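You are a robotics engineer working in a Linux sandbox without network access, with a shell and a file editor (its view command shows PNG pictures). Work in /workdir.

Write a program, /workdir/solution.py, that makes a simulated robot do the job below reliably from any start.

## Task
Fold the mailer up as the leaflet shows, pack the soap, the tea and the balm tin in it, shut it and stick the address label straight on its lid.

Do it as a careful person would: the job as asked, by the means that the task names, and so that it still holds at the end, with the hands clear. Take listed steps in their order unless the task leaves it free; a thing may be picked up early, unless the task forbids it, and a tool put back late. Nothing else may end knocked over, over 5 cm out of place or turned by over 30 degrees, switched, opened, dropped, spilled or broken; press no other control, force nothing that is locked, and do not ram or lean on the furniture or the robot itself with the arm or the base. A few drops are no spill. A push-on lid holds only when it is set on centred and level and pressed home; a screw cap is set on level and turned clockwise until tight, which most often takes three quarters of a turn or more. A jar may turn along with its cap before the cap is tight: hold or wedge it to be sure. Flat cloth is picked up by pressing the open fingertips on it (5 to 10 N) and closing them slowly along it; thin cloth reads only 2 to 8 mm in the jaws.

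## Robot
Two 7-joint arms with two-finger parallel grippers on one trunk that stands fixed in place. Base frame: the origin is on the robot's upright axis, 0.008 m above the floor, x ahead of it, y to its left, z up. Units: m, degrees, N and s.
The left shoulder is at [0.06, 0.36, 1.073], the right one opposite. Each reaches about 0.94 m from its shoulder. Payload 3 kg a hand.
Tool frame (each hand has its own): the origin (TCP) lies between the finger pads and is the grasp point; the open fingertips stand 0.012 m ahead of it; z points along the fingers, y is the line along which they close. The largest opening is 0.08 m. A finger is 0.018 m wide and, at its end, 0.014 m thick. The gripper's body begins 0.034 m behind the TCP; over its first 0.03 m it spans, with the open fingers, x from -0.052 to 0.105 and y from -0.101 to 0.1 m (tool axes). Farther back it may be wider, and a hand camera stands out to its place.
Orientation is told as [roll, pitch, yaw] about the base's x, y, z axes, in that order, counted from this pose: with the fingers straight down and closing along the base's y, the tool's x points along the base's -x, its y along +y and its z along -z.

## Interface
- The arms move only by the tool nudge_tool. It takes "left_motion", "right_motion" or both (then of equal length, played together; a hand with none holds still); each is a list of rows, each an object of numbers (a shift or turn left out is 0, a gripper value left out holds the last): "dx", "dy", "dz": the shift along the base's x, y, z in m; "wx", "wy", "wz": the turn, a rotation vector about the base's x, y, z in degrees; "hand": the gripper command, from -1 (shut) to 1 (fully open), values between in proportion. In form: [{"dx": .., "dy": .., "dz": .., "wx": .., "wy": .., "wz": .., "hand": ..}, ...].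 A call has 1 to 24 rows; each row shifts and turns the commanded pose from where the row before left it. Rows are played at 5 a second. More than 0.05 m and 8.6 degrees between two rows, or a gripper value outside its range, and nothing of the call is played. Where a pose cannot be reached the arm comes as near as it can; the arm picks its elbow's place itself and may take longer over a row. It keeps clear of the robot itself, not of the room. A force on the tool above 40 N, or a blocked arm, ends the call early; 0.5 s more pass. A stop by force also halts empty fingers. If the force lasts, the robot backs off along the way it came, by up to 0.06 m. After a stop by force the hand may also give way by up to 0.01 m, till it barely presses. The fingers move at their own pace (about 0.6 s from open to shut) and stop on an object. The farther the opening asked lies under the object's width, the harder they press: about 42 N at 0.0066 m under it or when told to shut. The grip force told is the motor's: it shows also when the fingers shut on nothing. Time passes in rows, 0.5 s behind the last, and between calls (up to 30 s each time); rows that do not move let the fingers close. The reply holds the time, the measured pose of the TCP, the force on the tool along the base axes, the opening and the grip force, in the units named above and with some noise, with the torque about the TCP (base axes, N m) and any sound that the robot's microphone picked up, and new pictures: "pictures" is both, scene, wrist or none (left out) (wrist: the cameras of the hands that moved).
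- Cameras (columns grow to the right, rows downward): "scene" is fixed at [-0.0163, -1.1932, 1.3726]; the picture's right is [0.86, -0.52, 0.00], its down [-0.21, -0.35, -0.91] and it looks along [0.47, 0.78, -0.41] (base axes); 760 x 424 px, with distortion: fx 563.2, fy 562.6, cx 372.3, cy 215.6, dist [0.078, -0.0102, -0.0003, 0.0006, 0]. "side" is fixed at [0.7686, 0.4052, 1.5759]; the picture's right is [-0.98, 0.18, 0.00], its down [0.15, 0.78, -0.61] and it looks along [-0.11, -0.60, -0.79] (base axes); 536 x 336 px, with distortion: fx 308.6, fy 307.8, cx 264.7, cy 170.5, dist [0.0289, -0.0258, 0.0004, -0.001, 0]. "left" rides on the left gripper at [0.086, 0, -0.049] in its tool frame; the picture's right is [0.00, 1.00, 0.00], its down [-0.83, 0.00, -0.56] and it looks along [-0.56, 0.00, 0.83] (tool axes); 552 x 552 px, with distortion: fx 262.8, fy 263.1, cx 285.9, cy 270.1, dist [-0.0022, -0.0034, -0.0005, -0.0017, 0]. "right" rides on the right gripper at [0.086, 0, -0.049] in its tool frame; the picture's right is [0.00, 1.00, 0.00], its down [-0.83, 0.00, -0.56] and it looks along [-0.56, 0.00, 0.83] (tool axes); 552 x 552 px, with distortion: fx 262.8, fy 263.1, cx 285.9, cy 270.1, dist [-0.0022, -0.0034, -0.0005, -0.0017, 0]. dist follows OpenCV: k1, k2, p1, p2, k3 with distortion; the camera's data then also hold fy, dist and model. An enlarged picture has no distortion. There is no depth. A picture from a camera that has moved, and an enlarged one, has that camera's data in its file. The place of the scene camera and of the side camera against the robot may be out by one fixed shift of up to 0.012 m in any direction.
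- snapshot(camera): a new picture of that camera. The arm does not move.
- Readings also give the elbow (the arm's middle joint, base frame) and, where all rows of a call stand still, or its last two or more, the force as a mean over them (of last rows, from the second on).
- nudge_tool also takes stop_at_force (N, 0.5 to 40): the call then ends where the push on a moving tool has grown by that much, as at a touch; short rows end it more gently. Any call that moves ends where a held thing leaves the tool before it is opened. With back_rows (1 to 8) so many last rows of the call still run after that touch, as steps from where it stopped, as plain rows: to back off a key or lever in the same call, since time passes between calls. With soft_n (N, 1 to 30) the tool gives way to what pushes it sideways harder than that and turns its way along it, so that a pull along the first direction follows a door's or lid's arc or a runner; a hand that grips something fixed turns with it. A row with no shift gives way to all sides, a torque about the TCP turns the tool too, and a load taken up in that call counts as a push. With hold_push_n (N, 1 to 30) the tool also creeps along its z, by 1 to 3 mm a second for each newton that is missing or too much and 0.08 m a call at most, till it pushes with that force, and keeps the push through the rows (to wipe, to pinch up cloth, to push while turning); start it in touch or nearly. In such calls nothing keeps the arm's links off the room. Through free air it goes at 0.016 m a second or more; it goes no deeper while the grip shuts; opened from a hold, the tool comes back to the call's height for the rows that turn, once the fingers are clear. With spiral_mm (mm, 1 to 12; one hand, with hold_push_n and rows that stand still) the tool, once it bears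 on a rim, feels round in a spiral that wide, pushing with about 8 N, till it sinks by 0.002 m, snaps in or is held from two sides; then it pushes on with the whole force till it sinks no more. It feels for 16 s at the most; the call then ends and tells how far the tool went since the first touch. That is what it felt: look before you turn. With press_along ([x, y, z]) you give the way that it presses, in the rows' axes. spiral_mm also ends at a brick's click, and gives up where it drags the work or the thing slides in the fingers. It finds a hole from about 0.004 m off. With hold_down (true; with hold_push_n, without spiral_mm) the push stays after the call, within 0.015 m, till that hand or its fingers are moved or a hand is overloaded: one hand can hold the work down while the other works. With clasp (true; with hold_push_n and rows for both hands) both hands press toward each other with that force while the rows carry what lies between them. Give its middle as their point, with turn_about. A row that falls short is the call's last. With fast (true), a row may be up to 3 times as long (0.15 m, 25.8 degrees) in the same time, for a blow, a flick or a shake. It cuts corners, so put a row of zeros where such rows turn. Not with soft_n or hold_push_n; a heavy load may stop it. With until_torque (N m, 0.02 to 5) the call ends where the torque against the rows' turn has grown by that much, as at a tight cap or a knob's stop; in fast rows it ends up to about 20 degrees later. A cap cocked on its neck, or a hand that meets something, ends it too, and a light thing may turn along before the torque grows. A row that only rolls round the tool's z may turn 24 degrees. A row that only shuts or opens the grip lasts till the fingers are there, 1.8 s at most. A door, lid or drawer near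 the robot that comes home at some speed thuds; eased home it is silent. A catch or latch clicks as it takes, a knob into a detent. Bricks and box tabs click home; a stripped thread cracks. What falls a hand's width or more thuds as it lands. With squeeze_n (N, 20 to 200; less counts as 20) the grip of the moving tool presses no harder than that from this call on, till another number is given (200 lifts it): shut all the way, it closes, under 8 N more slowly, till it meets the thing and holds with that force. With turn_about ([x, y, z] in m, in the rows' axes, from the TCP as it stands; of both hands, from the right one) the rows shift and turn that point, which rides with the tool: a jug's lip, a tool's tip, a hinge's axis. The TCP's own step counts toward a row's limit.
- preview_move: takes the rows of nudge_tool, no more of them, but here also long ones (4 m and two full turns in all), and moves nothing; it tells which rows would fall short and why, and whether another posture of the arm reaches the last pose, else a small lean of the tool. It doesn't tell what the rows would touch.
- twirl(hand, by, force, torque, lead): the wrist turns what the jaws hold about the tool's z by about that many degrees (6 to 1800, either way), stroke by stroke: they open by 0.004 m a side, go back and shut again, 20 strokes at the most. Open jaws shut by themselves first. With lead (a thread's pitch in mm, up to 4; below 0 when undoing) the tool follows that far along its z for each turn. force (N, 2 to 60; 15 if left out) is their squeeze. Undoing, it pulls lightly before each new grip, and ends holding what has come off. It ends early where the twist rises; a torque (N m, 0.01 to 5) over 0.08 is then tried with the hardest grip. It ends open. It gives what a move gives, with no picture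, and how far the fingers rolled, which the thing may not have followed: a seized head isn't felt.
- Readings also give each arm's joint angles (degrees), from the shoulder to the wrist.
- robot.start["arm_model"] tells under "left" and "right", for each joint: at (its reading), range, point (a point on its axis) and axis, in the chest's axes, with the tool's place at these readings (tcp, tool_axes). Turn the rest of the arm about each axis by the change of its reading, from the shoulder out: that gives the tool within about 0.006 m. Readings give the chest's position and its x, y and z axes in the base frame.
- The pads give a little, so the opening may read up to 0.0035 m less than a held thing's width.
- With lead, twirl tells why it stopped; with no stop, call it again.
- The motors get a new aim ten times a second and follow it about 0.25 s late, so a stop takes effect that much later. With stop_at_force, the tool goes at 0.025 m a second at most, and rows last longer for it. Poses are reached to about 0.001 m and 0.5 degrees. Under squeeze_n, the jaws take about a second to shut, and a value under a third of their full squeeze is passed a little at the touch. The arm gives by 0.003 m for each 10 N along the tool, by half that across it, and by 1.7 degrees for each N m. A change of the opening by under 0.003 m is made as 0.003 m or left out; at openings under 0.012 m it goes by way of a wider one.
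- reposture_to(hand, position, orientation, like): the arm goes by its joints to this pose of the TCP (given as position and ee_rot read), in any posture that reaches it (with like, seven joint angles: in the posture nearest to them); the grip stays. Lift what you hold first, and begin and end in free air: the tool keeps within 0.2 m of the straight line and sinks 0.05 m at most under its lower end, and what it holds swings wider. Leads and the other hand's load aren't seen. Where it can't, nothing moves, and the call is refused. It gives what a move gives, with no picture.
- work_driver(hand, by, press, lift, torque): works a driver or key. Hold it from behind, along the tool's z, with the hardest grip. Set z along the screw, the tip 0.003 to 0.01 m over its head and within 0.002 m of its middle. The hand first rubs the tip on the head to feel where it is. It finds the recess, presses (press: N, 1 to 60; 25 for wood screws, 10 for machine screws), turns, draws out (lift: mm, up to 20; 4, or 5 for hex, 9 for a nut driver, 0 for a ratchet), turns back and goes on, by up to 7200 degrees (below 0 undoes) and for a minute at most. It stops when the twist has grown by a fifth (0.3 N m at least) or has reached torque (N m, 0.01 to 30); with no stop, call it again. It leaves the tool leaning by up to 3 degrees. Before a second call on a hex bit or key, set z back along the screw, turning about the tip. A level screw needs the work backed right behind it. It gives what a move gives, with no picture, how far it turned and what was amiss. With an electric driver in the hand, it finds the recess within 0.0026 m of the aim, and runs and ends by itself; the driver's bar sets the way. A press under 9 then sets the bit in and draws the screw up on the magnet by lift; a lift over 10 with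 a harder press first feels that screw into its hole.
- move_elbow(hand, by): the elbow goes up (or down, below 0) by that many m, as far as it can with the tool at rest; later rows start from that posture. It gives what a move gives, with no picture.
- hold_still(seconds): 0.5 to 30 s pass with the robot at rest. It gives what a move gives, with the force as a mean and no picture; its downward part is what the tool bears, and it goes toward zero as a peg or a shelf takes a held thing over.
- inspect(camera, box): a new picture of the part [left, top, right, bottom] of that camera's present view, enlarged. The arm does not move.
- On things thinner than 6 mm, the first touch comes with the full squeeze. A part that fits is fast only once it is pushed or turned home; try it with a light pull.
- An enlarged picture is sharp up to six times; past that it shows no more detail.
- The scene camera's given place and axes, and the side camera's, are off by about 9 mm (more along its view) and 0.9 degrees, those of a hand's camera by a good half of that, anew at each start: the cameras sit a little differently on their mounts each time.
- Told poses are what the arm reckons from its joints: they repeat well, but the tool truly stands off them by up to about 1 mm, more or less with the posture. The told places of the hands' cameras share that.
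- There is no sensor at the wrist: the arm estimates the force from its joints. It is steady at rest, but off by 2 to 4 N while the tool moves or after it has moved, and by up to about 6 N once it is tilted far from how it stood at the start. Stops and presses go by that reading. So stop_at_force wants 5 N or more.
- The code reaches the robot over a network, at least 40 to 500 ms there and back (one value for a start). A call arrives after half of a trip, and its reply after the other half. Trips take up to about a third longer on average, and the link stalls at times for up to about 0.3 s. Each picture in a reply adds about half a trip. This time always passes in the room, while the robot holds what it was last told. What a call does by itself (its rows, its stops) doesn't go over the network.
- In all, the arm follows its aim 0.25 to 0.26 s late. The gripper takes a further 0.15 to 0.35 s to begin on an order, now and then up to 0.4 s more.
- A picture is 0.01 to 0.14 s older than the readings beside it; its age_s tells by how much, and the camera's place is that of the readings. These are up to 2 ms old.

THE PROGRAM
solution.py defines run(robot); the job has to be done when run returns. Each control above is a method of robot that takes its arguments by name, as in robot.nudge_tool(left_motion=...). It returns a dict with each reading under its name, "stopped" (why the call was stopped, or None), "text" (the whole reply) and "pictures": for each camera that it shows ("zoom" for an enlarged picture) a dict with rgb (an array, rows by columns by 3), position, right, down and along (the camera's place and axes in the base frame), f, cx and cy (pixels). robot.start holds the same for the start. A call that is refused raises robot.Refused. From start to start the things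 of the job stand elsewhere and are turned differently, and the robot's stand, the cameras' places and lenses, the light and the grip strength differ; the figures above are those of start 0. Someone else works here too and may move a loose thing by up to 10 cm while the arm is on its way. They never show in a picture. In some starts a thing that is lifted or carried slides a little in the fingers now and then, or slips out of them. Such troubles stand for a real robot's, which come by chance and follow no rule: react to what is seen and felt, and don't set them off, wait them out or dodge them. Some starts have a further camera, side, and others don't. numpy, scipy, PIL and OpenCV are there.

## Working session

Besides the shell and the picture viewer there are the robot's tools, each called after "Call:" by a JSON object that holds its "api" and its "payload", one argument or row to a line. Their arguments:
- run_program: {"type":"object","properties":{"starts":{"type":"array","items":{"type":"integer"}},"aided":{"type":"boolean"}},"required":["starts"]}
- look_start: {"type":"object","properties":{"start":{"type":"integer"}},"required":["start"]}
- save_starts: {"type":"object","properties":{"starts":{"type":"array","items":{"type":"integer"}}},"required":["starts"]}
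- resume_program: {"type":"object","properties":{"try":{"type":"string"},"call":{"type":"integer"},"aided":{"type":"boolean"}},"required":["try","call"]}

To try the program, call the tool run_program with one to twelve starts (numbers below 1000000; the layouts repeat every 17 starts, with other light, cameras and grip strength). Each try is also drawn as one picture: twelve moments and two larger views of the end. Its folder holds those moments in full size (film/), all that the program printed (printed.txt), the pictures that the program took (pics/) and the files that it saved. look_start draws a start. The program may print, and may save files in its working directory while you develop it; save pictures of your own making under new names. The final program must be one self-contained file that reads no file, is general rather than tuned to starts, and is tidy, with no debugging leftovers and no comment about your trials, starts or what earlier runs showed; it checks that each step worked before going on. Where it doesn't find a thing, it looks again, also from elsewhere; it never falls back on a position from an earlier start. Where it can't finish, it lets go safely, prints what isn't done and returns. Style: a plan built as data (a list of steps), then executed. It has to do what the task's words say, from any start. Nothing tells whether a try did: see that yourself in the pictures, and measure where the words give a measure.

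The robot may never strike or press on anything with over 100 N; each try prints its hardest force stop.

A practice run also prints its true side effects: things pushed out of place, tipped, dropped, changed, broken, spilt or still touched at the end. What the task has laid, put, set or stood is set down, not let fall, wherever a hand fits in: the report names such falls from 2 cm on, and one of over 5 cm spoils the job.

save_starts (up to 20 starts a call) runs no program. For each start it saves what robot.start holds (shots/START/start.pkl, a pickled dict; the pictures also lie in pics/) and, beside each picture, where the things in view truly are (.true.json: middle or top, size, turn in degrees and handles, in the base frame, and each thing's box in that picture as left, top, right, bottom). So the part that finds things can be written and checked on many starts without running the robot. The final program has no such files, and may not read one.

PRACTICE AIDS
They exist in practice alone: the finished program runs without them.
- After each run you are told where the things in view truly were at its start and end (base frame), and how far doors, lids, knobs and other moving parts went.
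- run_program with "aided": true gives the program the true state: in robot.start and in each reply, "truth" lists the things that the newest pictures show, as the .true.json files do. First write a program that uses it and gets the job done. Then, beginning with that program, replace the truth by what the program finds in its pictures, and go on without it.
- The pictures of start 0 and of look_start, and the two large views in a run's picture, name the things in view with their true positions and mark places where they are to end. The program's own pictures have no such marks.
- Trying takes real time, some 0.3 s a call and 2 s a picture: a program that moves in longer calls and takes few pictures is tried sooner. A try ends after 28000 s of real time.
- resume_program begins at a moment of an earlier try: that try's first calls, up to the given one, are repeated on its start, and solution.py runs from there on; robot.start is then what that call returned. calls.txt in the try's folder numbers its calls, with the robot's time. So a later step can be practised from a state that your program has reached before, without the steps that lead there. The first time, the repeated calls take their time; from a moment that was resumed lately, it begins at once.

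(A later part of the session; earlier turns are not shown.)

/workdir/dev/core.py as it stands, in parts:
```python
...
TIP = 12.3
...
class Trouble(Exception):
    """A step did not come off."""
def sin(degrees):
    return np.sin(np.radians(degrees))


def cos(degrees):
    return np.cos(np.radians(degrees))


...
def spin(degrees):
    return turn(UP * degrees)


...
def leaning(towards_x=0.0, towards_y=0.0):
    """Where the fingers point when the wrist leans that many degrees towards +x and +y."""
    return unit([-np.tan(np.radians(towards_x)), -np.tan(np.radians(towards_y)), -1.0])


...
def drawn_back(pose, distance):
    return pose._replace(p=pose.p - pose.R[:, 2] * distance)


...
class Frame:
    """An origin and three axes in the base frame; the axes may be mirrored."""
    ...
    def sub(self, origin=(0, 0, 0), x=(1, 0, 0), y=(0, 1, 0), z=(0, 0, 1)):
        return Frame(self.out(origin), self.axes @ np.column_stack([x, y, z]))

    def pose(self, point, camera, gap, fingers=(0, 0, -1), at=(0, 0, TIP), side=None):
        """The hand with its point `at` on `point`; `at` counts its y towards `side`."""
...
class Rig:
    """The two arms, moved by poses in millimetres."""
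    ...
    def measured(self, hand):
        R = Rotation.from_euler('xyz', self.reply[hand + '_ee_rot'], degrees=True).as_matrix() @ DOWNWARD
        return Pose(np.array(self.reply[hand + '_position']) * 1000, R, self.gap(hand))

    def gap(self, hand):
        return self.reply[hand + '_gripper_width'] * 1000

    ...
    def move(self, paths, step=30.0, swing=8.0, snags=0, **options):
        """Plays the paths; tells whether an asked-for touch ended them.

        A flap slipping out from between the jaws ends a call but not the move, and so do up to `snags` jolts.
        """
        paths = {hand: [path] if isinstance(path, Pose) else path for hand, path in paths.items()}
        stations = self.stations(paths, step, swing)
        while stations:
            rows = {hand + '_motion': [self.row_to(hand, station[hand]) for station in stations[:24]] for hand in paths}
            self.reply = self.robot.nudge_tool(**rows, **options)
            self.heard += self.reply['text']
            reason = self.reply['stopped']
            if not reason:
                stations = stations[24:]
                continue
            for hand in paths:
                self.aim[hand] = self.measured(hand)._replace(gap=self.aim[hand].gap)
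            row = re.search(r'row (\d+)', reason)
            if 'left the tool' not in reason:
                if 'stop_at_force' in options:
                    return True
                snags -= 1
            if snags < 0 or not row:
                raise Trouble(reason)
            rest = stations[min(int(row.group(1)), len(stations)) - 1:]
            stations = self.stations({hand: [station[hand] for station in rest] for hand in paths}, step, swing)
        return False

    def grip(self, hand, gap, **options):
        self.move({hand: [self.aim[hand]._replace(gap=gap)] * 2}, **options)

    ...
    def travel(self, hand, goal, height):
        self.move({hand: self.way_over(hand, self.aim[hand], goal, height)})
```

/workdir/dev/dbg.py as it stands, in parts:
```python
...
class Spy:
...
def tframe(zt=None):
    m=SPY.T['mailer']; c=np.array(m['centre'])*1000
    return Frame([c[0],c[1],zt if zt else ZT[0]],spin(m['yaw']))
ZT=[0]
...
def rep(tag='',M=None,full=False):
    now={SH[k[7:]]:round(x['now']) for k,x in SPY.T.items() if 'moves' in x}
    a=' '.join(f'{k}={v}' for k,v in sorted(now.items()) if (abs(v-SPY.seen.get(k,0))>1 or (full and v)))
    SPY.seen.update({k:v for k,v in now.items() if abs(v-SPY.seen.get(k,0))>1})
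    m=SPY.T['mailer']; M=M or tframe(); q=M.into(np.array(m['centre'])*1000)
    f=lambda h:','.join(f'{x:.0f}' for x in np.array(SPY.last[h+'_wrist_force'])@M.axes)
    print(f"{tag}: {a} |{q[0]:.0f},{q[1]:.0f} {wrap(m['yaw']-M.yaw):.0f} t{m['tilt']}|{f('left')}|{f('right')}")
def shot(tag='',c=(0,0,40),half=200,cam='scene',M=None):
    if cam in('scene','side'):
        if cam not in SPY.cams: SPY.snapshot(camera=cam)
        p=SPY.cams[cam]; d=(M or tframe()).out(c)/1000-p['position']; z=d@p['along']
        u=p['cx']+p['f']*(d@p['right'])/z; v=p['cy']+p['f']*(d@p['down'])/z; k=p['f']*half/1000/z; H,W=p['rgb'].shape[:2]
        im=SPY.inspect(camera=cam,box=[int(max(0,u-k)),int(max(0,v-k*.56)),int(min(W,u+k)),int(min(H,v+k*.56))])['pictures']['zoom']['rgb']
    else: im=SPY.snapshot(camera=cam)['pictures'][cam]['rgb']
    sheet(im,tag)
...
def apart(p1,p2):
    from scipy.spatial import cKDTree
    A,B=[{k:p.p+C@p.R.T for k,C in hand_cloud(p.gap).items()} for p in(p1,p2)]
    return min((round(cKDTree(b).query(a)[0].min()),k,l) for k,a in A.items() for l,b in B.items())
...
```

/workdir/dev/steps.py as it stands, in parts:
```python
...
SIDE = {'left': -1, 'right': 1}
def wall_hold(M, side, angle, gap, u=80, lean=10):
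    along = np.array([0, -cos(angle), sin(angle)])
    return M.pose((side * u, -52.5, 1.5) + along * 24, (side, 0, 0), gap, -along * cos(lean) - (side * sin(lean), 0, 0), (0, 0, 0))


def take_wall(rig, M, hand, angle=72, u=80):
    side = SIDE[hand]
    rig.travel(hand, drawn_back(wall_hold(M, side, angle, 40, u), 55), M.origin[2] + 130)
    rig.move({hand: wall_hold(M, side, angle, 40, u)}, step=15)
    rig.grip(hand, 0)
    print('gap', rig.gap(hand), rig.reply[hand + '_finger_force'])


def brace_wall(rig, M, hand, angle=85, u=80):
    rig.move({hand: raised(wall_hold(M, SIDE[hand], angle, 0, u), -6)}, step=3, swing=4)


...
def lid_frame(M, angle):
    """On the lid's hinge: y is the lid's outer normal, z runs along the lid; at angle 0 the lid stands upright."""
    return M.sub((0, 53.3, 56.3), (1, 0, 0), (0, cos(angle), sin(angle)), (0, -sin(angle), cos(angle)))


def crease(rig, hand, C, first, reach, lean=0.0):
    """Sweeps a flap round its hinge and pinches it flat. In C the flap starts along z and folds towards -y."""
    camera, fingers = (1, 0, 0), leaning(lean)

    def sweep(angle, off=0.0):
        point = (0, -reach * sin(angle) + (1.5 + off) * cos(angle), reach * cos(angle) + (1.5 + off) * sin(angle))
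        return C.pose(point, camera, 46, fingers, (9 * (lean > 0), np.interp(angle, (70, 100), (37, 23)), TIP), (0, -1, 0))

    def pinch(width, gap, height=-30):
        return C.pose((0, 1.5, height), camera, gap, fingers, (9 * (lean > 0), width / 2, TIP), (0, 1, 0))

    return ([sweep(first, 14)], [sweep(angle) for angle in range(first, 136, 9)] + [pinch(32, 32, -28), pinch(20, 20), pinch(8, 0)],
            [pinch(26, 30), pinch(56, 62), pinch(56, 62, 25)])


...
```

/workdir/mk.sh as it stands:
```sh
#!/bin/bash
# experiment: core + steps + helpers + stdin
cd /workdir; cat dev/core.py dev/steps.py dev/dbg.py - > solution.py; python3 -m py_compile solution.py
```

```bash
cd /workdir && python3 - <<'EOF'
s=open('dev/core.py').read()
s=s.replace("""            if not reason:
                stations = stations[24:]
                continue
            for hand in paths:
                self.aim[hand] = self.measured(hand)._replace(gap=self.aim[hand].gap)
            row = re.search(r'row (\\d+)', reason)
            if 'left the tool' not in reason:
                if 'stop_at_force' in options:
                    return True
                snags -= 1
            if snags < 0 or not row:
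                raise Trouble(reason)
            rest = stations[min(int(row.group(1)), len(stations)) - 1:]
            stations = self.stations({hand: [station[hand] for station in rest] for hand in paths}, step, swing)
        return False
""","""            astray = [hand for hand in paths if reason or f'{hand} hand out of reach' in self.reply['text']]
            for hand in astray:
                self.aim[hand] = self.measured(hand)._replace(gap=self.aim[hand].gap)
            played = 24
            if reason:
                row = re.search(r'row (\\d+)', reason)
                if 'left the tool' not in reason:
                    if 'stop_at_force' in options:
                        return True
                    snags -= 1
                if snags < 0 or not row:
                    raise Trouble(reason)
                played = min(int(row.group(1)), len(stations)) - 1
            stations = stations[played:]
            if astray and stations:
                stations = self.stations({hand: [station[hand] for station in stations] for hand in paths}, step, swing)
        return False
""")
open('dev/core.py','w').write(s)
s=open('dev/steps.py').read()
s=s[:s.index("def crease")]+'''def fold_flap(rig, hand, C, reach, lean, M):
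    """Bends a flap of the lid over, then pinches it flat so that it springs back square.

    In C the flap starts along z and folds towards -y.
    """
    camera, fingers = (1, 0, 0), leaning(lean)
    corner = 9 if lean else 0

    def hold(angle, gap):
        flap = C.sub(y=(0, cos(angle), sin(angle)), z=(0, -sin(angle), cos(angle)))
        return flap.pose((0, 0, 30), camera, gap, fingers, (0, 0, 0))

    def sweep(angle):
        point = (0, -reach * sin(angle) + 1.5 * cos(angle), reach * cos(angle) + 1.5 * sin(angle))
        return C.pose(point, camera, 42, fingers, (corner, np.interp(angle, (60, 100), (30, 21)), TIP), (0, -1, 0))

    def pinch(width, gap, height=-29):
        return C.pose((0, 1.5, height), camera, gap, fingers, (corner, width / 2, TIP), (0, 1, 0))

    rig.travel(hand, drawn_back(hold(0, 70), 45), M.origin[2] + 230)
    rig.move({hand: hold(0, 70)})
    rig.grip(hand, 0); rep(f'pinched {rig.gap(hand)}', M)
    rig.move({hand: [hold(angle, 0) for angle in range(8, 97, 8)]}); rep(f'bent {rig.gap(hand)} {apart(rig.measured("left"),rig.measured("right"))}', M)
    rig.move({hand: [hold(angle, 0) for angle in range(88, 47, -8)]})
    rig.grip(hand, 40)
    rig.move({hand: drawn_back(hold(48, 40), 50)}); rep('let go', M)
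    rig.move({hand: [drawn_back(sweep(45), 35), drawn_back(sweep(45), 15)]})
    rig.move({hand: [sweep(angle) for angle in range(45, 136, 9)]}, step=8); rep('swept', M)
    rig.move({hand: [pinch(28, 28, -26), pinch(18, 18), pinch(8, 0)]}, step=4)
    rig.grip(hand, 0); rep(f'flat {rig.gap(hand)}', M)
    rig.move({hand: [pinch(26, 30), pinch(56, 62), pinch(56, 62, 25)]}, step=8); rep('rest', M)


def fold_tuck(rig, M, hand, lid=-19):
    side = SIDE[hand]
    fold_flap(rig, hand, lid_frame(M, lid).sub((side * 40, 0, 101.8), (side, 0, 0)), 35, 0, M)


def fold_wing(rig, M, hand, lid=-19):
    side = SIDE[hand]
    fold_flap(rig, hand, lid_frame(M, lid).sub((side * 92.3, 0, 60), (0, 0, 1), (0, 1, 0), (side, 0, 0)), 33, 20, M)
'''
open('dev/steps.py','w').write(s)
EOF
cat > /tmp/e.py <<'EOF'
def run(robot):
    rig=Rig(Spy(robot)); ZT[0]=731.6
    M=tframe()
    take_wall(rig,M,'left',88,70)
    M=Frame([570,0,ZT[0]],spin(-90)); rig.move({'left':wall_hold(M,-1,88,0,70)},step=8)
    brace_wall(rig,M,'left',88,70)
    fold_tuck(rig,M,'right',-15); print(SPY.n)
    fold_wing(rig,M,'right'); print(SPY.n)
    rep('end',M,True)
    shot('w', M=M,c=(0,0,90)); shot('s',M=M,cam='side')
EOF
./mk.sh < /tmp/e.py
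```

```text
(no output)
```

Call:
{"api": "resume_program", "payload": {
  "try": "063_start15",
  "call": 155,
  "aided": true
}}

```text
start 15: the program crashed; ended at 347 s after 15 calls; force stops 1, the hardest at 42 N; side effects: order box front is still touched; order box flap is still touched; picture: runs/065_start15/film.png
truly, at the start (base frame, m): mailer middle [0.647, -0.155, 0.733], turned -1.0 degrees; soap middle [0.563, 0.153, 0.743], turned -77.0 degrees; mailer inside top [0.648, -0.151, 0.735], turned -1.0 degrees; tea middle [0.764, 0.209, 0.743], turned -60.0 degrees; balm tin middle [0.639, -0.331, 0.742], turned 17.0 degrees; address label middle [0.814, -0.453, 0.807], turned -118.0 degrees; mailer left front ear middle [0.524, -0.232, 0.733], turned to -0.0 degrees (shut 90.0, open 0.0); mailer left inner wall middle [0.455, -0.153, 0.733], turned to -0.0 degrees (shut 90.0, open 0.0); mailer left wall top middle [0.486, -0.153, 0.733], turned to -0.0 degrees (shut 90.0, open 0.0); mailer left outer wall middle [0.516, -0.153, 0.733], turned to -0.0 degrees (shut 90.0, open 0.0); mailer left lid wing middle [0.538, 0.005, 0.733], turned to 0.0 degrees (shut 90.0, open 0.0); mailer left back ear middle [0.526, -0.075, 0.733], turned to 0.0 degrees (shut 90.0, open 0.0); mailer front wall middle [0.646, -0.235, 0.733], turned to -0.0 degrees (shut 90.0, open 0.0); mailer tuck flap middle [0.651, 0.078, 0.733], turned to -0.0 degrees (shut 90.0, open 0.0); mailer lid middle [0.65, 0.003, 0.733], turned to -0.0 degrees (shut 90.0, open 0.0); mailer back wall middle [0.649, -0.075, 0.733], turned to -0.0 degrees (shut 90.0, open 0.0)
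truly, at the end (base frame, m): mailer middle [0.572, 0.0, 0.733], turned -90.0 degrees; soap middle [0.495, 0.296, 0.743], turned -45.0 degrees; mailer inside top [0.576, 0.0, 0.735], turned -90.0 degrees; tea middle [0.772, 0.238, 0.743], turned -84.0 degrees; balm tin middle [0.639, -0.331, 0.742], turned 17.0 degrees; address label middle [0.814, -0.453, 0.807], turned -118.0 degrees; mailer tuck flap middle [0.625, 0.0, 0.891], turned to 94.7 degrees (shut 90.0, open 0.0); mailer left inner wall middle [0.572, 0.096, 0.762], turned to 98.9 degrees (shut 90.0, open 0.0); mailer left outer wall middle [0.572, 0.104, 0.761], turned to 89.6 degrees (shut 90.0, open 0.0); mailer left wall top middle [0.572, 0.1, 0.789], turned to 80.3 degrees (shut 90.0, open 0.0); mailer front wall middle [0.519, 0.0, 0.76], turned to 89.4 degrees (shut 90.0, open 0.0); mailer lid middle [0.636, 0.0, 0.838], turned to -15.2 degrees (shut 90.0, open 0.0); mailer right lid wing middle [0.637, -0.112, 0.838], turned to -1.4 degrees (shut 90.0, open 0.0); mailer back wall middle [0.624, 0.0, 0.761], turned to 90.8 degrees (shut 90.0, open 0.0); mailer right wall top middle [0.572, -0.1, 0.789], turned to 83.7 degrees (shut 90.0, open 0.0); mailer left lid wing middle [0.637, 0.112, 0.838], turned to -1.2 degrees (shut 90.0, open 0.0)
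truly, parts that move: mailer left front ear turns from 90 (shut) to 0 (open) degrees: -0 at the start, -0 to -0 on the way, -0 at the end; mailer left inner wall turns from 90 (shut) to 0 (open) degrees: -0 at the start, -0 to 98.9 on the way, 98.9 at the end; mailer left wall top turns from 90 (shut) to 0 (open) degrees: -0 at the start, -0 to 80.3 on the way, 80.3 at the end; mailer left outer wall turns from 90 (shut) to 0 (open) degrees: -0 at the start, -0 to 89.6 on the way, 89.6 at the end; mailer left lid wing turns from 90 (shut) to 0 (open) degrees: 0 at the start, -1.2 to 0 on the way, -1.2 at the end; mailer left back ear turns from 90 (shut) to 0 (open) degrees: 0 at the start, 0 to 0 on the way, 0 at the end; mailer front wall turns from 90 (shut) to 0 (open) degrees: -0 at the start, -0 to 89.5 on the way, 89.4 at the end; mailer tuck flap turns from 90 (shut) to 0 (open) degrees: -0 at the start, -0 to 95.3 on the way, 94.7 at the end
gap 2.9 21.2
pinched 2.9: B=90 F=89 LI=99 LO=90 LT=80 Lid=-16 RI=96 RO=90 RT=84 |0,1 0 t1|-3,-1,17|2,-0,2
bent 2.9 (31, 'dark', 'dark'): Lid=-13 Tk=94 |1,2 0 t0|0,4,13|-1,-3,3
let go: Lid=-17 Tk=47 |1,2 0 t1|0,3,13|-0,-1,0
swept: Lid=-14 Tk=95 |1,2 0 t0|-1,5,16|5,1,36
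  >>15 stopped in row 3 (right hand): the force on the tool passed its limit at 42 N (the readings are from after the stop); the commande
Traceback (most recent call last):
  File "solution.py", line 615, in run
    fold_tuck(rig,M,'right',-15); print(SPY.n)
    ~~~~~~~~~^^^^^^^^^^^^^^^^^^^
  File "solution.py", line 493, in fold_tuck
    fold_flap(rig, hand, lid_frame(M, lid).sub((side * 40, 0, 101.8), (side, 0, 0)), 35, 0, M)
    ~~~~~~~~~^^^^^^^^^^^^^^^^^^^^^^^^^^^^^^^^^^^^^^^^^^^^^^^^^^^^^^^^^^^^^^^^^^^^^^^^^^^^^^^^^
  File "solution.py", line 486, in fold_flap
    rig.move({hand: [pinch(28, 28, -26), pinch(18, 18), pinch(8, 0)]}, step=4)
    ~~~~~~~~^^^^^^^^^^^^^^^^^^^^^^^^^^^^^^^^^^^^^^^^^^^^^^^^^^^^^^^^^^^^^^^^^^
  File "solution.py", line 169, in move
    raise Trouble(reason)
<run_path>.Trouble: stopped in row 3 (right hand): the force on the tool passed its limit at 42 N (the readings are from after the stop); the commanded pose is now the measured one
```

```bash
cd /workdir && ls && cat mk.sh && cat dev/core.py && cat dev/dbg.py
```

```text
__pycache__
dev
mk.sh
pics
runs
shots
solution.py
start0
tools
#!/bin/bash
# experiment: core + steps + helpers + stdin
cd /workdir; cat dev/core.py dev/steps.py dev/dbg.py - > solution.py; python3 -m py_compile solution.py
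import re
from collections import namedtuple

import cv2
import numpy as np
from scipy.optimize import least_squares
from scipy.spatial.transform import Rotation

HANDS = ('left', 'right')
OTHER = {'left': 'right', 'right': 'left'}
DOWNWARD = np.diag([-1.0, 1.0, -1.0])
UP = np.array([0.0, 0.0, 1.0])
TIP = 12.3
TWIST_RANGE = {'left': (-250.0, 110.0), 'right': (-110.0, 250.0)}

Pose = namedtuple('Pose', 'p R gap')


class Trouble(Exception):
    """A step did not come off."""


def sin(degrees):
    return np.sin(np.radians(degrees))


def cos(degrees):
    return np.cos(np.radians(degrees))


def wrap(degrees, period=360.0):
    return (degrees + period / 2) % period - period / 2


def heading(vector):
    return float(np.degrees(np.arctan2(vector[1], vector[0])))


def unit(vector):
    vector = np.asarray(vector, float)
    return vector / np.linalg.norm(vector)


def turn(rotation_vector):
    return Rotation.from_rotvec(rotation_vector, degrees=True).as_matrix()


def spin(degrees):
    return turn(UP * degrees)


def turn_between(start, end):
    return Rotation.from_matrix(end @ start.T).as_rotvec(degrees=True)


def axes_from(z, x):
    z = unit(z)
    x = unit(np.asarray(x, float) - z * np.dot(z, x))
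    return np.column_stack([x, np.cross(z, x), z])


def leaning(towards_x=0.0, towards_y=0.0):
    """Where the fingers point when the wrist leans that many degrees towards +x and +y."""
    return unit([-np.tan(np.radians(towards_x)), -np.tan(np.radians(towards_y)), -1.0])


def raised(pose, height):
    return pose._replace(p=pose.p + UP * height)


def drawn_back(pose, distance):
    return pose._replace(p=pose.p - pose.R[:, 2] * distance)


def between(start, end, part):
    return Pose(start.p + (end.p - start.p) * part, turn(turn_between(start.R, end.R) * part) @ start.R, end.gap)


class Frame:
    """An origin and three axes in the base frame; the axes may be mirrored."""

    def __init__(self, origin, axes):
        self.origin, self.axes = np.asarray(origin, float), np.asarray(axes, float)

    @property
    def yaw(self):
        return heading(self.axes[:, 0])

    def out(self, points):
        return self.origin + np.asarray(points, float) @ self.axes.T

    def into(self, points):
        return (np.asarray(points, float) - self.origin) @ self.axes

    def sub(self, origin=(0, 0, 0), x=(1, 0, 0), y=(0, 1, 0), z=(0, 0, 1)):
        return Frame(self.out(origin), self.axes @ np.column_stack([x, y, z]))

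    def pose(self, point, camera, gap, fingers=(0, 0, -1), at=(0, 0, TIP), side=None):
        """The hand with its point `at` on `point`; `at` counts its y towards `side`."""
        R = axes_from(self.axes @ fingers, self.axes @ camera)
        at = np.array(at, float)
        if side is not None:
            at[1] *= np.sign(R[:, 1] @ (self.axes @ side))
        return Pose(self.out(point) - R @ at, R, gap)


class Rig:
    """The two arms, moved by poses in millimetres."""

    def __init__(self, robot):
        self.robot, self.reply = robot, robot.start
        self.aim = {hand: self.measured(hand) for hand in HANDS}
        self.heard = ''

    def measured(self, hand):
        R = Rotation.from_euler('xyz', self.reply[hand + '_ee_rot'], degrees=True).as_matrix() @ DOWNWARD
        return Pose(np.array(self.reply[hand + '_position']) * 1000, R, self.gap(hand))

    def gap(self, hand):
        return self.reply[hand + '_gripper_width'] * 1000

    def force(self, hand):
        return np.array(self.reply[hand + '_wrist_force'])

    def stations(self, paths, step, swing):
        """The poses of the hands at the end of each row, both hands in step."""
        stations, last = [], {hand: self.aim[hand] for hand in paths}
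        for index in range(max(map(len, paths.values()))):
            goals = {hand: path[min(index, len(path) - 1)] for hand, path in paths.items()}
            count = int(np.ceil(max(max(np.linalg.norm(goal.p - last[hand].p) / step, 1,
                                        np.linalg.norm(turn_between(last[hand].R, goal.R)) / swing)
                                    for hand, goal in goals.items()) - 1e-6))
            stations += [{hand: between(last[hand], goal, (row + 1) / count) for hand, goal in goals.items()}
                         for row in range(count)]
            last = goals
        return stations

    def row_to(self, hand, pose):
        """One row from the present aim to the pose, rounded as the robot rounds it."""
        aim = self.aim[hand]
        shift, twist = np.round(pose.p - aim.p, 1), np.round(turn_between(aim.R, pose.R), 1)
        self.aim[hand] = Pose(aim.p + shift, turn(twist) @ aim.R, pose.gap)
        values = [*(shift / 1000), *twist, np.clip(pose.gap / 40 - 1, -1, 1)]
        return dict(zip(('dx', 'dy', 'dz', 'wx', 'wy', 'wz', 'hand'), map(float, values)))

    def move(self, paths, step=30.0, swing=8.0, snags=0, **options):
        """Plays the paths; tells whether an asked-for touch ended them.

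        A flap slipping out from between the jaws ends a call but not the move, and so do up to `snags` jolts.
        """
        paths = {hand: [path] if isinstance(path, Pose) else path for hand, path in paths.items()}
        stations = self.stations(paths, step, swing)
        while stations:
            rows = {hand + '_motion': [self.row_to(hand, station[hand]) for station in stations[:24]] for hand in paths}
            self.reply = self.robot.nudge_tool(**rows, **options)
            self.heard += self.reply['text']
            reason = self.reply['stopped']
            astray = [hand for hand in paths if reason or f'{hand} hand out of reach' in self.reply['text']]
            for hand in astray:
                self.aim[hand] = self.measured(hand)._replace(gap=self.aim[hand].gap)
            played = 24
            if reason:
                row = re.search(r'row (\d+)', reason)
                if 'left the tool' not in reason:
                    if 'stop_at_force' in options:
                        return True
                    snags -= 1
                if snags < 0 or not row:
                    raise Trouble(reason)
                played = min(int(row.group(1)), len(stations)) - 1
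            stations = stations[played:]
            if astray and stations:
                stations = self.stations({hand: [station[hand] for station in stations] for hand in paths}, step, swing)
        return False

    def grip(self, hand, gap, **options):
        self.move({hand: [self.aim[hand]._replace(gap=gap)] * 2}, **options)

    def bear(self, hand, pose, way, lag, reach=6.0):
        """Pushes along `way` from the pose till the arm gives by `lag` (about 2 N a millimetre).

        Tells how far past the pose it met something, or None where it met nothing within `reach`.
        """
        depth = lag
        for _ in range(12):
            self.move({hand: pose._replace(p=pose.p + way * depth)}, step=4)
            met = (self.measured(hand).p - pose.p) @ way
            if abs(depth - met - lag) < 0.6:
                return met
            if met > reach:
                break
            depth = met + lag
        return None

    @staticmethod
    def way_over(hand, start, goal, height):
        """Up to the height, across with the wrist turning inside its range, and down."""
        parts = []
        for pose in (start, goal):
            axis = np.cross(-UP, pose.R[:, 2])
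            tilt = axis / max(np.linalg.norm(axis), 1e-9) * np.degrees(np.arccos(np.clip(-pose.R[2, 2], -1, 1)))
            low = TWIST_RANGE[hand][0]
            parts.append((tilt, (heading(-(turn(-tilt) @ pose.R)[:, 0]) - low) % 360 + low))
        (tilt0, twist0), (tilt1, twist1) = parts
        above = [np.array([*pose.p[:2], max(pose.p[2], height)]) for pose in (start, goal)]
        path = [start._replace(p=above[0])]
        for part in np.linspace(0, 1, int(abs(twist1 - twist0) // 60) + 2)[1:]:
            R = turn(tilt0 + (tilt1 - tilt0) * part) @ spin(twist0 + (twist1 - twist0) * part) @ DOWNWARD
            path.append(Pose(above[0] + (above[1] - above[0]) * part, R, goal.gap))
        return path + [goal]

    def travel(self, hand, goal, height):
        self.move({hand: self.way_over(hand, self.aim[hand], goal, height)})

# ---------------------------------------------------------------- development helpers
np.set_printoptions(precision=1, suppress=True, linewidth=200)
SH={'right inner wall':'RI','right wall top':'RT','right outer wall':'RO','left inner wall':'LI','left wall top':'LT','left outer wall':'LO','right front ear':'RFe','left front ear':'LFe','right back ear':'RBe','left back ear':'LBe','front wall':'F','back wall':'B','lid':'Lid','tuck flap':'Tk','left lid wing':'LW','right lid wing':'RW'}
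class Spy:
    def __init__(s,robot):
        s.r=robot; s.start=robot.start; s.Refused=robot.Refused; s.T={}; s.n=0; s.shots=[]; s.seen={}; s.cams={}; s.note(robot.start); s.last=robot.start
        global SPY; SPY=s
    def note(s,r):
        new={t['name']:t for t in r.get('truth') or []}; s.T.update(new)
        for wall in('front','back'):
            for sd in('left','right'):
                e=new.get(f'mailer {sd} {wall} ear'); k=f'mailer {wall} wall'
                if e and k not in new and 'mailer' in s.T and 'axis' in e:
                    a=np.array(e['axis']); a=a*np.sign(a[2]+1e-9); y=s.T['mailer']['yaw']
                    if a[2]>.3: s.T[k]={'moves':1,'now':np.degrees(np.arctan2(a[2],(a@(-sin(y),cos(y),0))*(1 if wall=='back' else -1)))}
        for k,v in (r.get('pictures') or {}).items(): s.cams[k]=v
    def __getattr__(s,name):
        def f(**k):
            r=getattr(s.r,name)(**k); s.n+=1; s.note(r)
            if 'left_position' in r: s.last=r
            if name=='nudge_tool':
                ex=[l for l in r['text'].split('\n') if not l.startswith(('left_','right_','time_s','chest')) and 'joints allow' not in l and 'stops so far' not in l and not('stop_at_force' in k and 'stopped in row' in l and 'limit at 40' not in l)]
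                if ex: print(f'  >>{s.n}',' | '.join(ex)[:130])
            return r
        return f
def tframe(zt=None):
    m=SPY.T['mailer']; c=np.array(m['centre'])*1000
    return Frame([c[0],c[1],zt if zt else ZT[0]],spin(m['yaw']))
ZT=[0]
def tzt():
    m=SPY.T['mailer']; ZT[0]=(m['foot_top_z'][0]+m['centre'][2]-.0015)*500; return ZT[0]
def rep(tag='',M=None,full=False):
    now={SH[k[7:]]:round(x['now']) for k,x in SPY.T.items() if 'moves' in x}
    a=' '.join(f'{k}={v}' for k,v in sorted(now.items()) if (abs(v-SPY.seen.get(k,0))>1 or (full and v)))
    SPY.seen.update({k:v for k,v in now.items() if abs(v-SPY.seen.get(k,0))>1})
    m=SPY.T['mailer']; M=M or tframe(); q=M.into(np.array(m['centre'])*1000)
    f=lambda h:','.join(f'{x:.0f}' for x in np.array(SPY.last[h+'_wrist_force'])@M.axes)
    print(f"{tag}: {a} |{q[0]:.0f},{q[1]:.0f} {wrap(m['yaw']-M.yaw):.0f} t{m['tilt']}|{f('left')}|{f('right')}")
def shot(tag='',c=(0,0,40),half=200,cam='scene',M=None):
    if cam in('scene','side'):
        if cam not in SPY.cams: SPY.snapshot(camera=cam)
        p=SPY.cams[cam]; d=(M or tframe()).out(c)/1000-p['position']; z=d@p['along']
        u=p['cx']+p['f']*(d@p['right'])/z; v=p['cy']+p['f']*(d@p['down'])/z; k=p['f']*half/1000/z; H,W=p['rgb'].shape[:2]
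        im=SPY.inspect(camera=cam,box=[int(max(0,u-k)),int(max(0,v-k*.56)),int(min(W,u+k)),int(min(H,v+k*.56))])['pictures']['zoom']['rgb']
    else: im=SPY.snapshot(camera=cam)['pictures'][cam]['rgb']
    sheet(im,tag)
def sheet(im,tag=''):
    k=min(440/im.shape[1],250/im.shape[0]); im=cv2.resize(np.ascontiguousarray(im),None,fx=k,fy=k,interpolation=cv2.INTER_AREA)
    o=np.zeros((250,440,3),np.uint8); o[:im.shape[0],:im.shape[1]]=im[:250,:440]
    cv2.putText(o,str(tag),(3,14),0,.5,(255,255,0),1); SPY.shots.append(o)
    S=SPY.shots+[o*0]*(-len(SPY.shots)%3)
    cv2.imwrite('sheet.png',np.vstack([np.hstack(S[i:i+3]) for i in range(0,len(S),3)])[...,::-1])
PANELS={ # name: (parent, hinge point, outward direction, polygon in flat uv)
 'base':(None,None,None,[(-103.3,-52.5),(103.3,-52.5),(103.3,52.5),(-103.3,52.5)]),
 'F':('base',(0,-52.5),(0,-1),[(-100,-52.5),(100,-52.5),(100,-106.6),(-100,-106.6)]),
 'B':('base',(0,52.5),(0,1),[(-100,52.5),(100,52.5),(100,107.3),(-100,107.3)]),
 'Lid':('B',(0,107.3),(0,1),[(-92.3,107.3),(92.3,107.3),(92.3,209.1),(-92.3,209.1)]),
 'Tk':('Lid',(0,209.1),(0,1),[(-86.5,209.1),(86.5,209.1),(86.5,236),(80,251),(65,257),(-65,257),(-80,251),(-86.5,236)])}
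for _n,_s in(('L',-1),('R',1)):
    _m=lambda P:[(_s*u,v) for u,v in P]
    PANELS[_n+'Fe']=('F',(_s*100,0),(_s,0),_m([(100,-55),(147.3,-59),(147.3,-89),(122,-103.5),(100,-103.5)]))
    PANELS[_n+'Be']=('B',(_s*100,0),(_s,0),_m([(100,55),(147.3,59),(147.3,89),(122,103.5),(100,103.5)]))
    PANELS[_n+'O']=('base',(_s*103.3,0),(_s,0),_m([(103.3,-53.5),(158.3,-53.5),(158.3,53.5),(103.3,53.5)]))
    PANELS[_n+'T']=(_n+'O',(_s*158.3,0),(_s,0),_m([(158.3,-50),(165.1,-50),(165.1,50),(158.3,50)]))
    PANELS[_n+'I']=(_n+'T',(_s*165.1,0),(_s,0),_m([(165.1,-49),(216.7,-46),(216.7,46),(165.1,49)]))
    PANELS[_n+'W']=('Lid',(_s*92.3,0),(_s,0),_m([(92.3,109),(106,114),(121,128),(137,153),(137,185),(92.3,202)]))
def panel_frames(ang):
    T={'base':(np.eye(3),np.array([0,0,1.5]))}
    for n,(par,h,d,P) in PANELS.items():
        if par:
            R=turn(np.cross([*d,0],UP)*ang.get(n,0)); h=np.array([*h,0.]); R0,t0=T[par]; T[n]=(R0@R,t0+R0@(h-R@h))
    return T
def hand_cloud(gap):
    def prism(z0,z1,b0,b1,st=4):
        out=[]
        n=max(2,int(abs(z1-z0)/st)+1)
        for i,t in enumerate(np.linspace(0,1,n)):
            b=np.array(b0)*(1-t)+np.array(b1)*t
            X,Y=np.meshgrid(np.linspace(b[0],b[1],max(2,int(abs(b[1]-b[0])/st)+1)),np.linspace(b[2],b[3],max(2,int(abs(b[3]-b[2])/st)+1)))
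            k=np.ones(X.shape,bool)
            if 0<i<n-1: k[1:-1,1:-1]=False
            out.append(np.c_[X[k],Y[k],np.full(k.sum(),z0+(z1-z0)*t)])
        return np.vstack(out)
    g=gap/2; a=np.radians(np.arange(0,360,8))
    return {'f+':prism(12.3,-34,(-9,9,g,g+14),(-10.5,10.5,g,g+26),2),'f-':prism(12.3,-34,(-9,9,-g,-g-14),(-10.5,10.5,-g,-g-26),2),
      'body':np.vstack([prism(-34,-70,(-18,18,-101,101),(-30,30,-101,101),5),prism(-70,-100,(-30,30,-101,101),(-30,30,-101,95),5)]),'dark':prism(-40,-95,(-54,-32,-20,20),(-54,-32,-20,20)),'cam':prism(-48,-85,(72,108,-18,18),(72,108,-18,18)),
      'wrist':np.vstack([np.c_[45*np.cos(a),45*np.sin(a),a*0+z] for z in range(-100,-260,-8)]+[prism(-120,-160,(-30,30,-97,0),(-30,30,-97,0),6)])}
def near(pose,M,ang=None,lim=3.5):
    if ang is None: ang={SH[k[7:]]:x['now'] for k,x in SPY.T.items() if 'moves' in x}
    out=[]
    for part,C in hand_cloud(pose.gap).items():
        Q=M.into(pose.p+C@pose.R.T)
        if Q[:,2].min()<lim: out.append(f'{part}/table {Q[:,2].min():.0f}')
        for n,(R,t) in panel_frames(ang).items():
            q=(Q-t)@R; P=np.array(PANELS[n][3],float); E=np.roll(P,-1,0)-P; N=np.c_[E[:,1],-E[:,0]]; N/=np.linalg.norm(N,axis=1)[:,None]
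            if ((P.mean(0)-P)*N).sum(1).max()>0: N=-N
            d=np.maximum((q[:,:2]@N.T-(P*N).sum(1)).max(1),np.abs(q[:,2])-1.5); i=d.argmin()
            if d[i]<lim: out.append(f'{part}/{n} {d[i]:.0f}'+(f'x{(d<0).sum()}' if (d<0).sum()>3 else ''))
    return ' '.join(out)
def apart(p1,p2):
    from scipy.spatial import cKDTree
    A,B=[{k:p.p+C@p.R.T for k,C in hand_cloud(p.gap).items()} for p in(p1,p2)]
    return min((round(cKDTree(b).query(a)[0].min()),k,l) for k,a in A.items() for l,b in B.items())
def stepwise(rig,hand,poses,M,tags=None,**k):
    for i,p in enumerate(poses):
        try: rig.move({hand:p},**k)
        finally: rep(f'{tags[i] if tags is not None else i} '+near(rig.measured(hand),tframe(),lim=2),M)
def fine(*names):
    return ' '.join(f"{n}={x['now']:.1f}" for k,x in SPY.T.items() if 'moves' in x for n in [SH[k[7:]]] if n in names)
```

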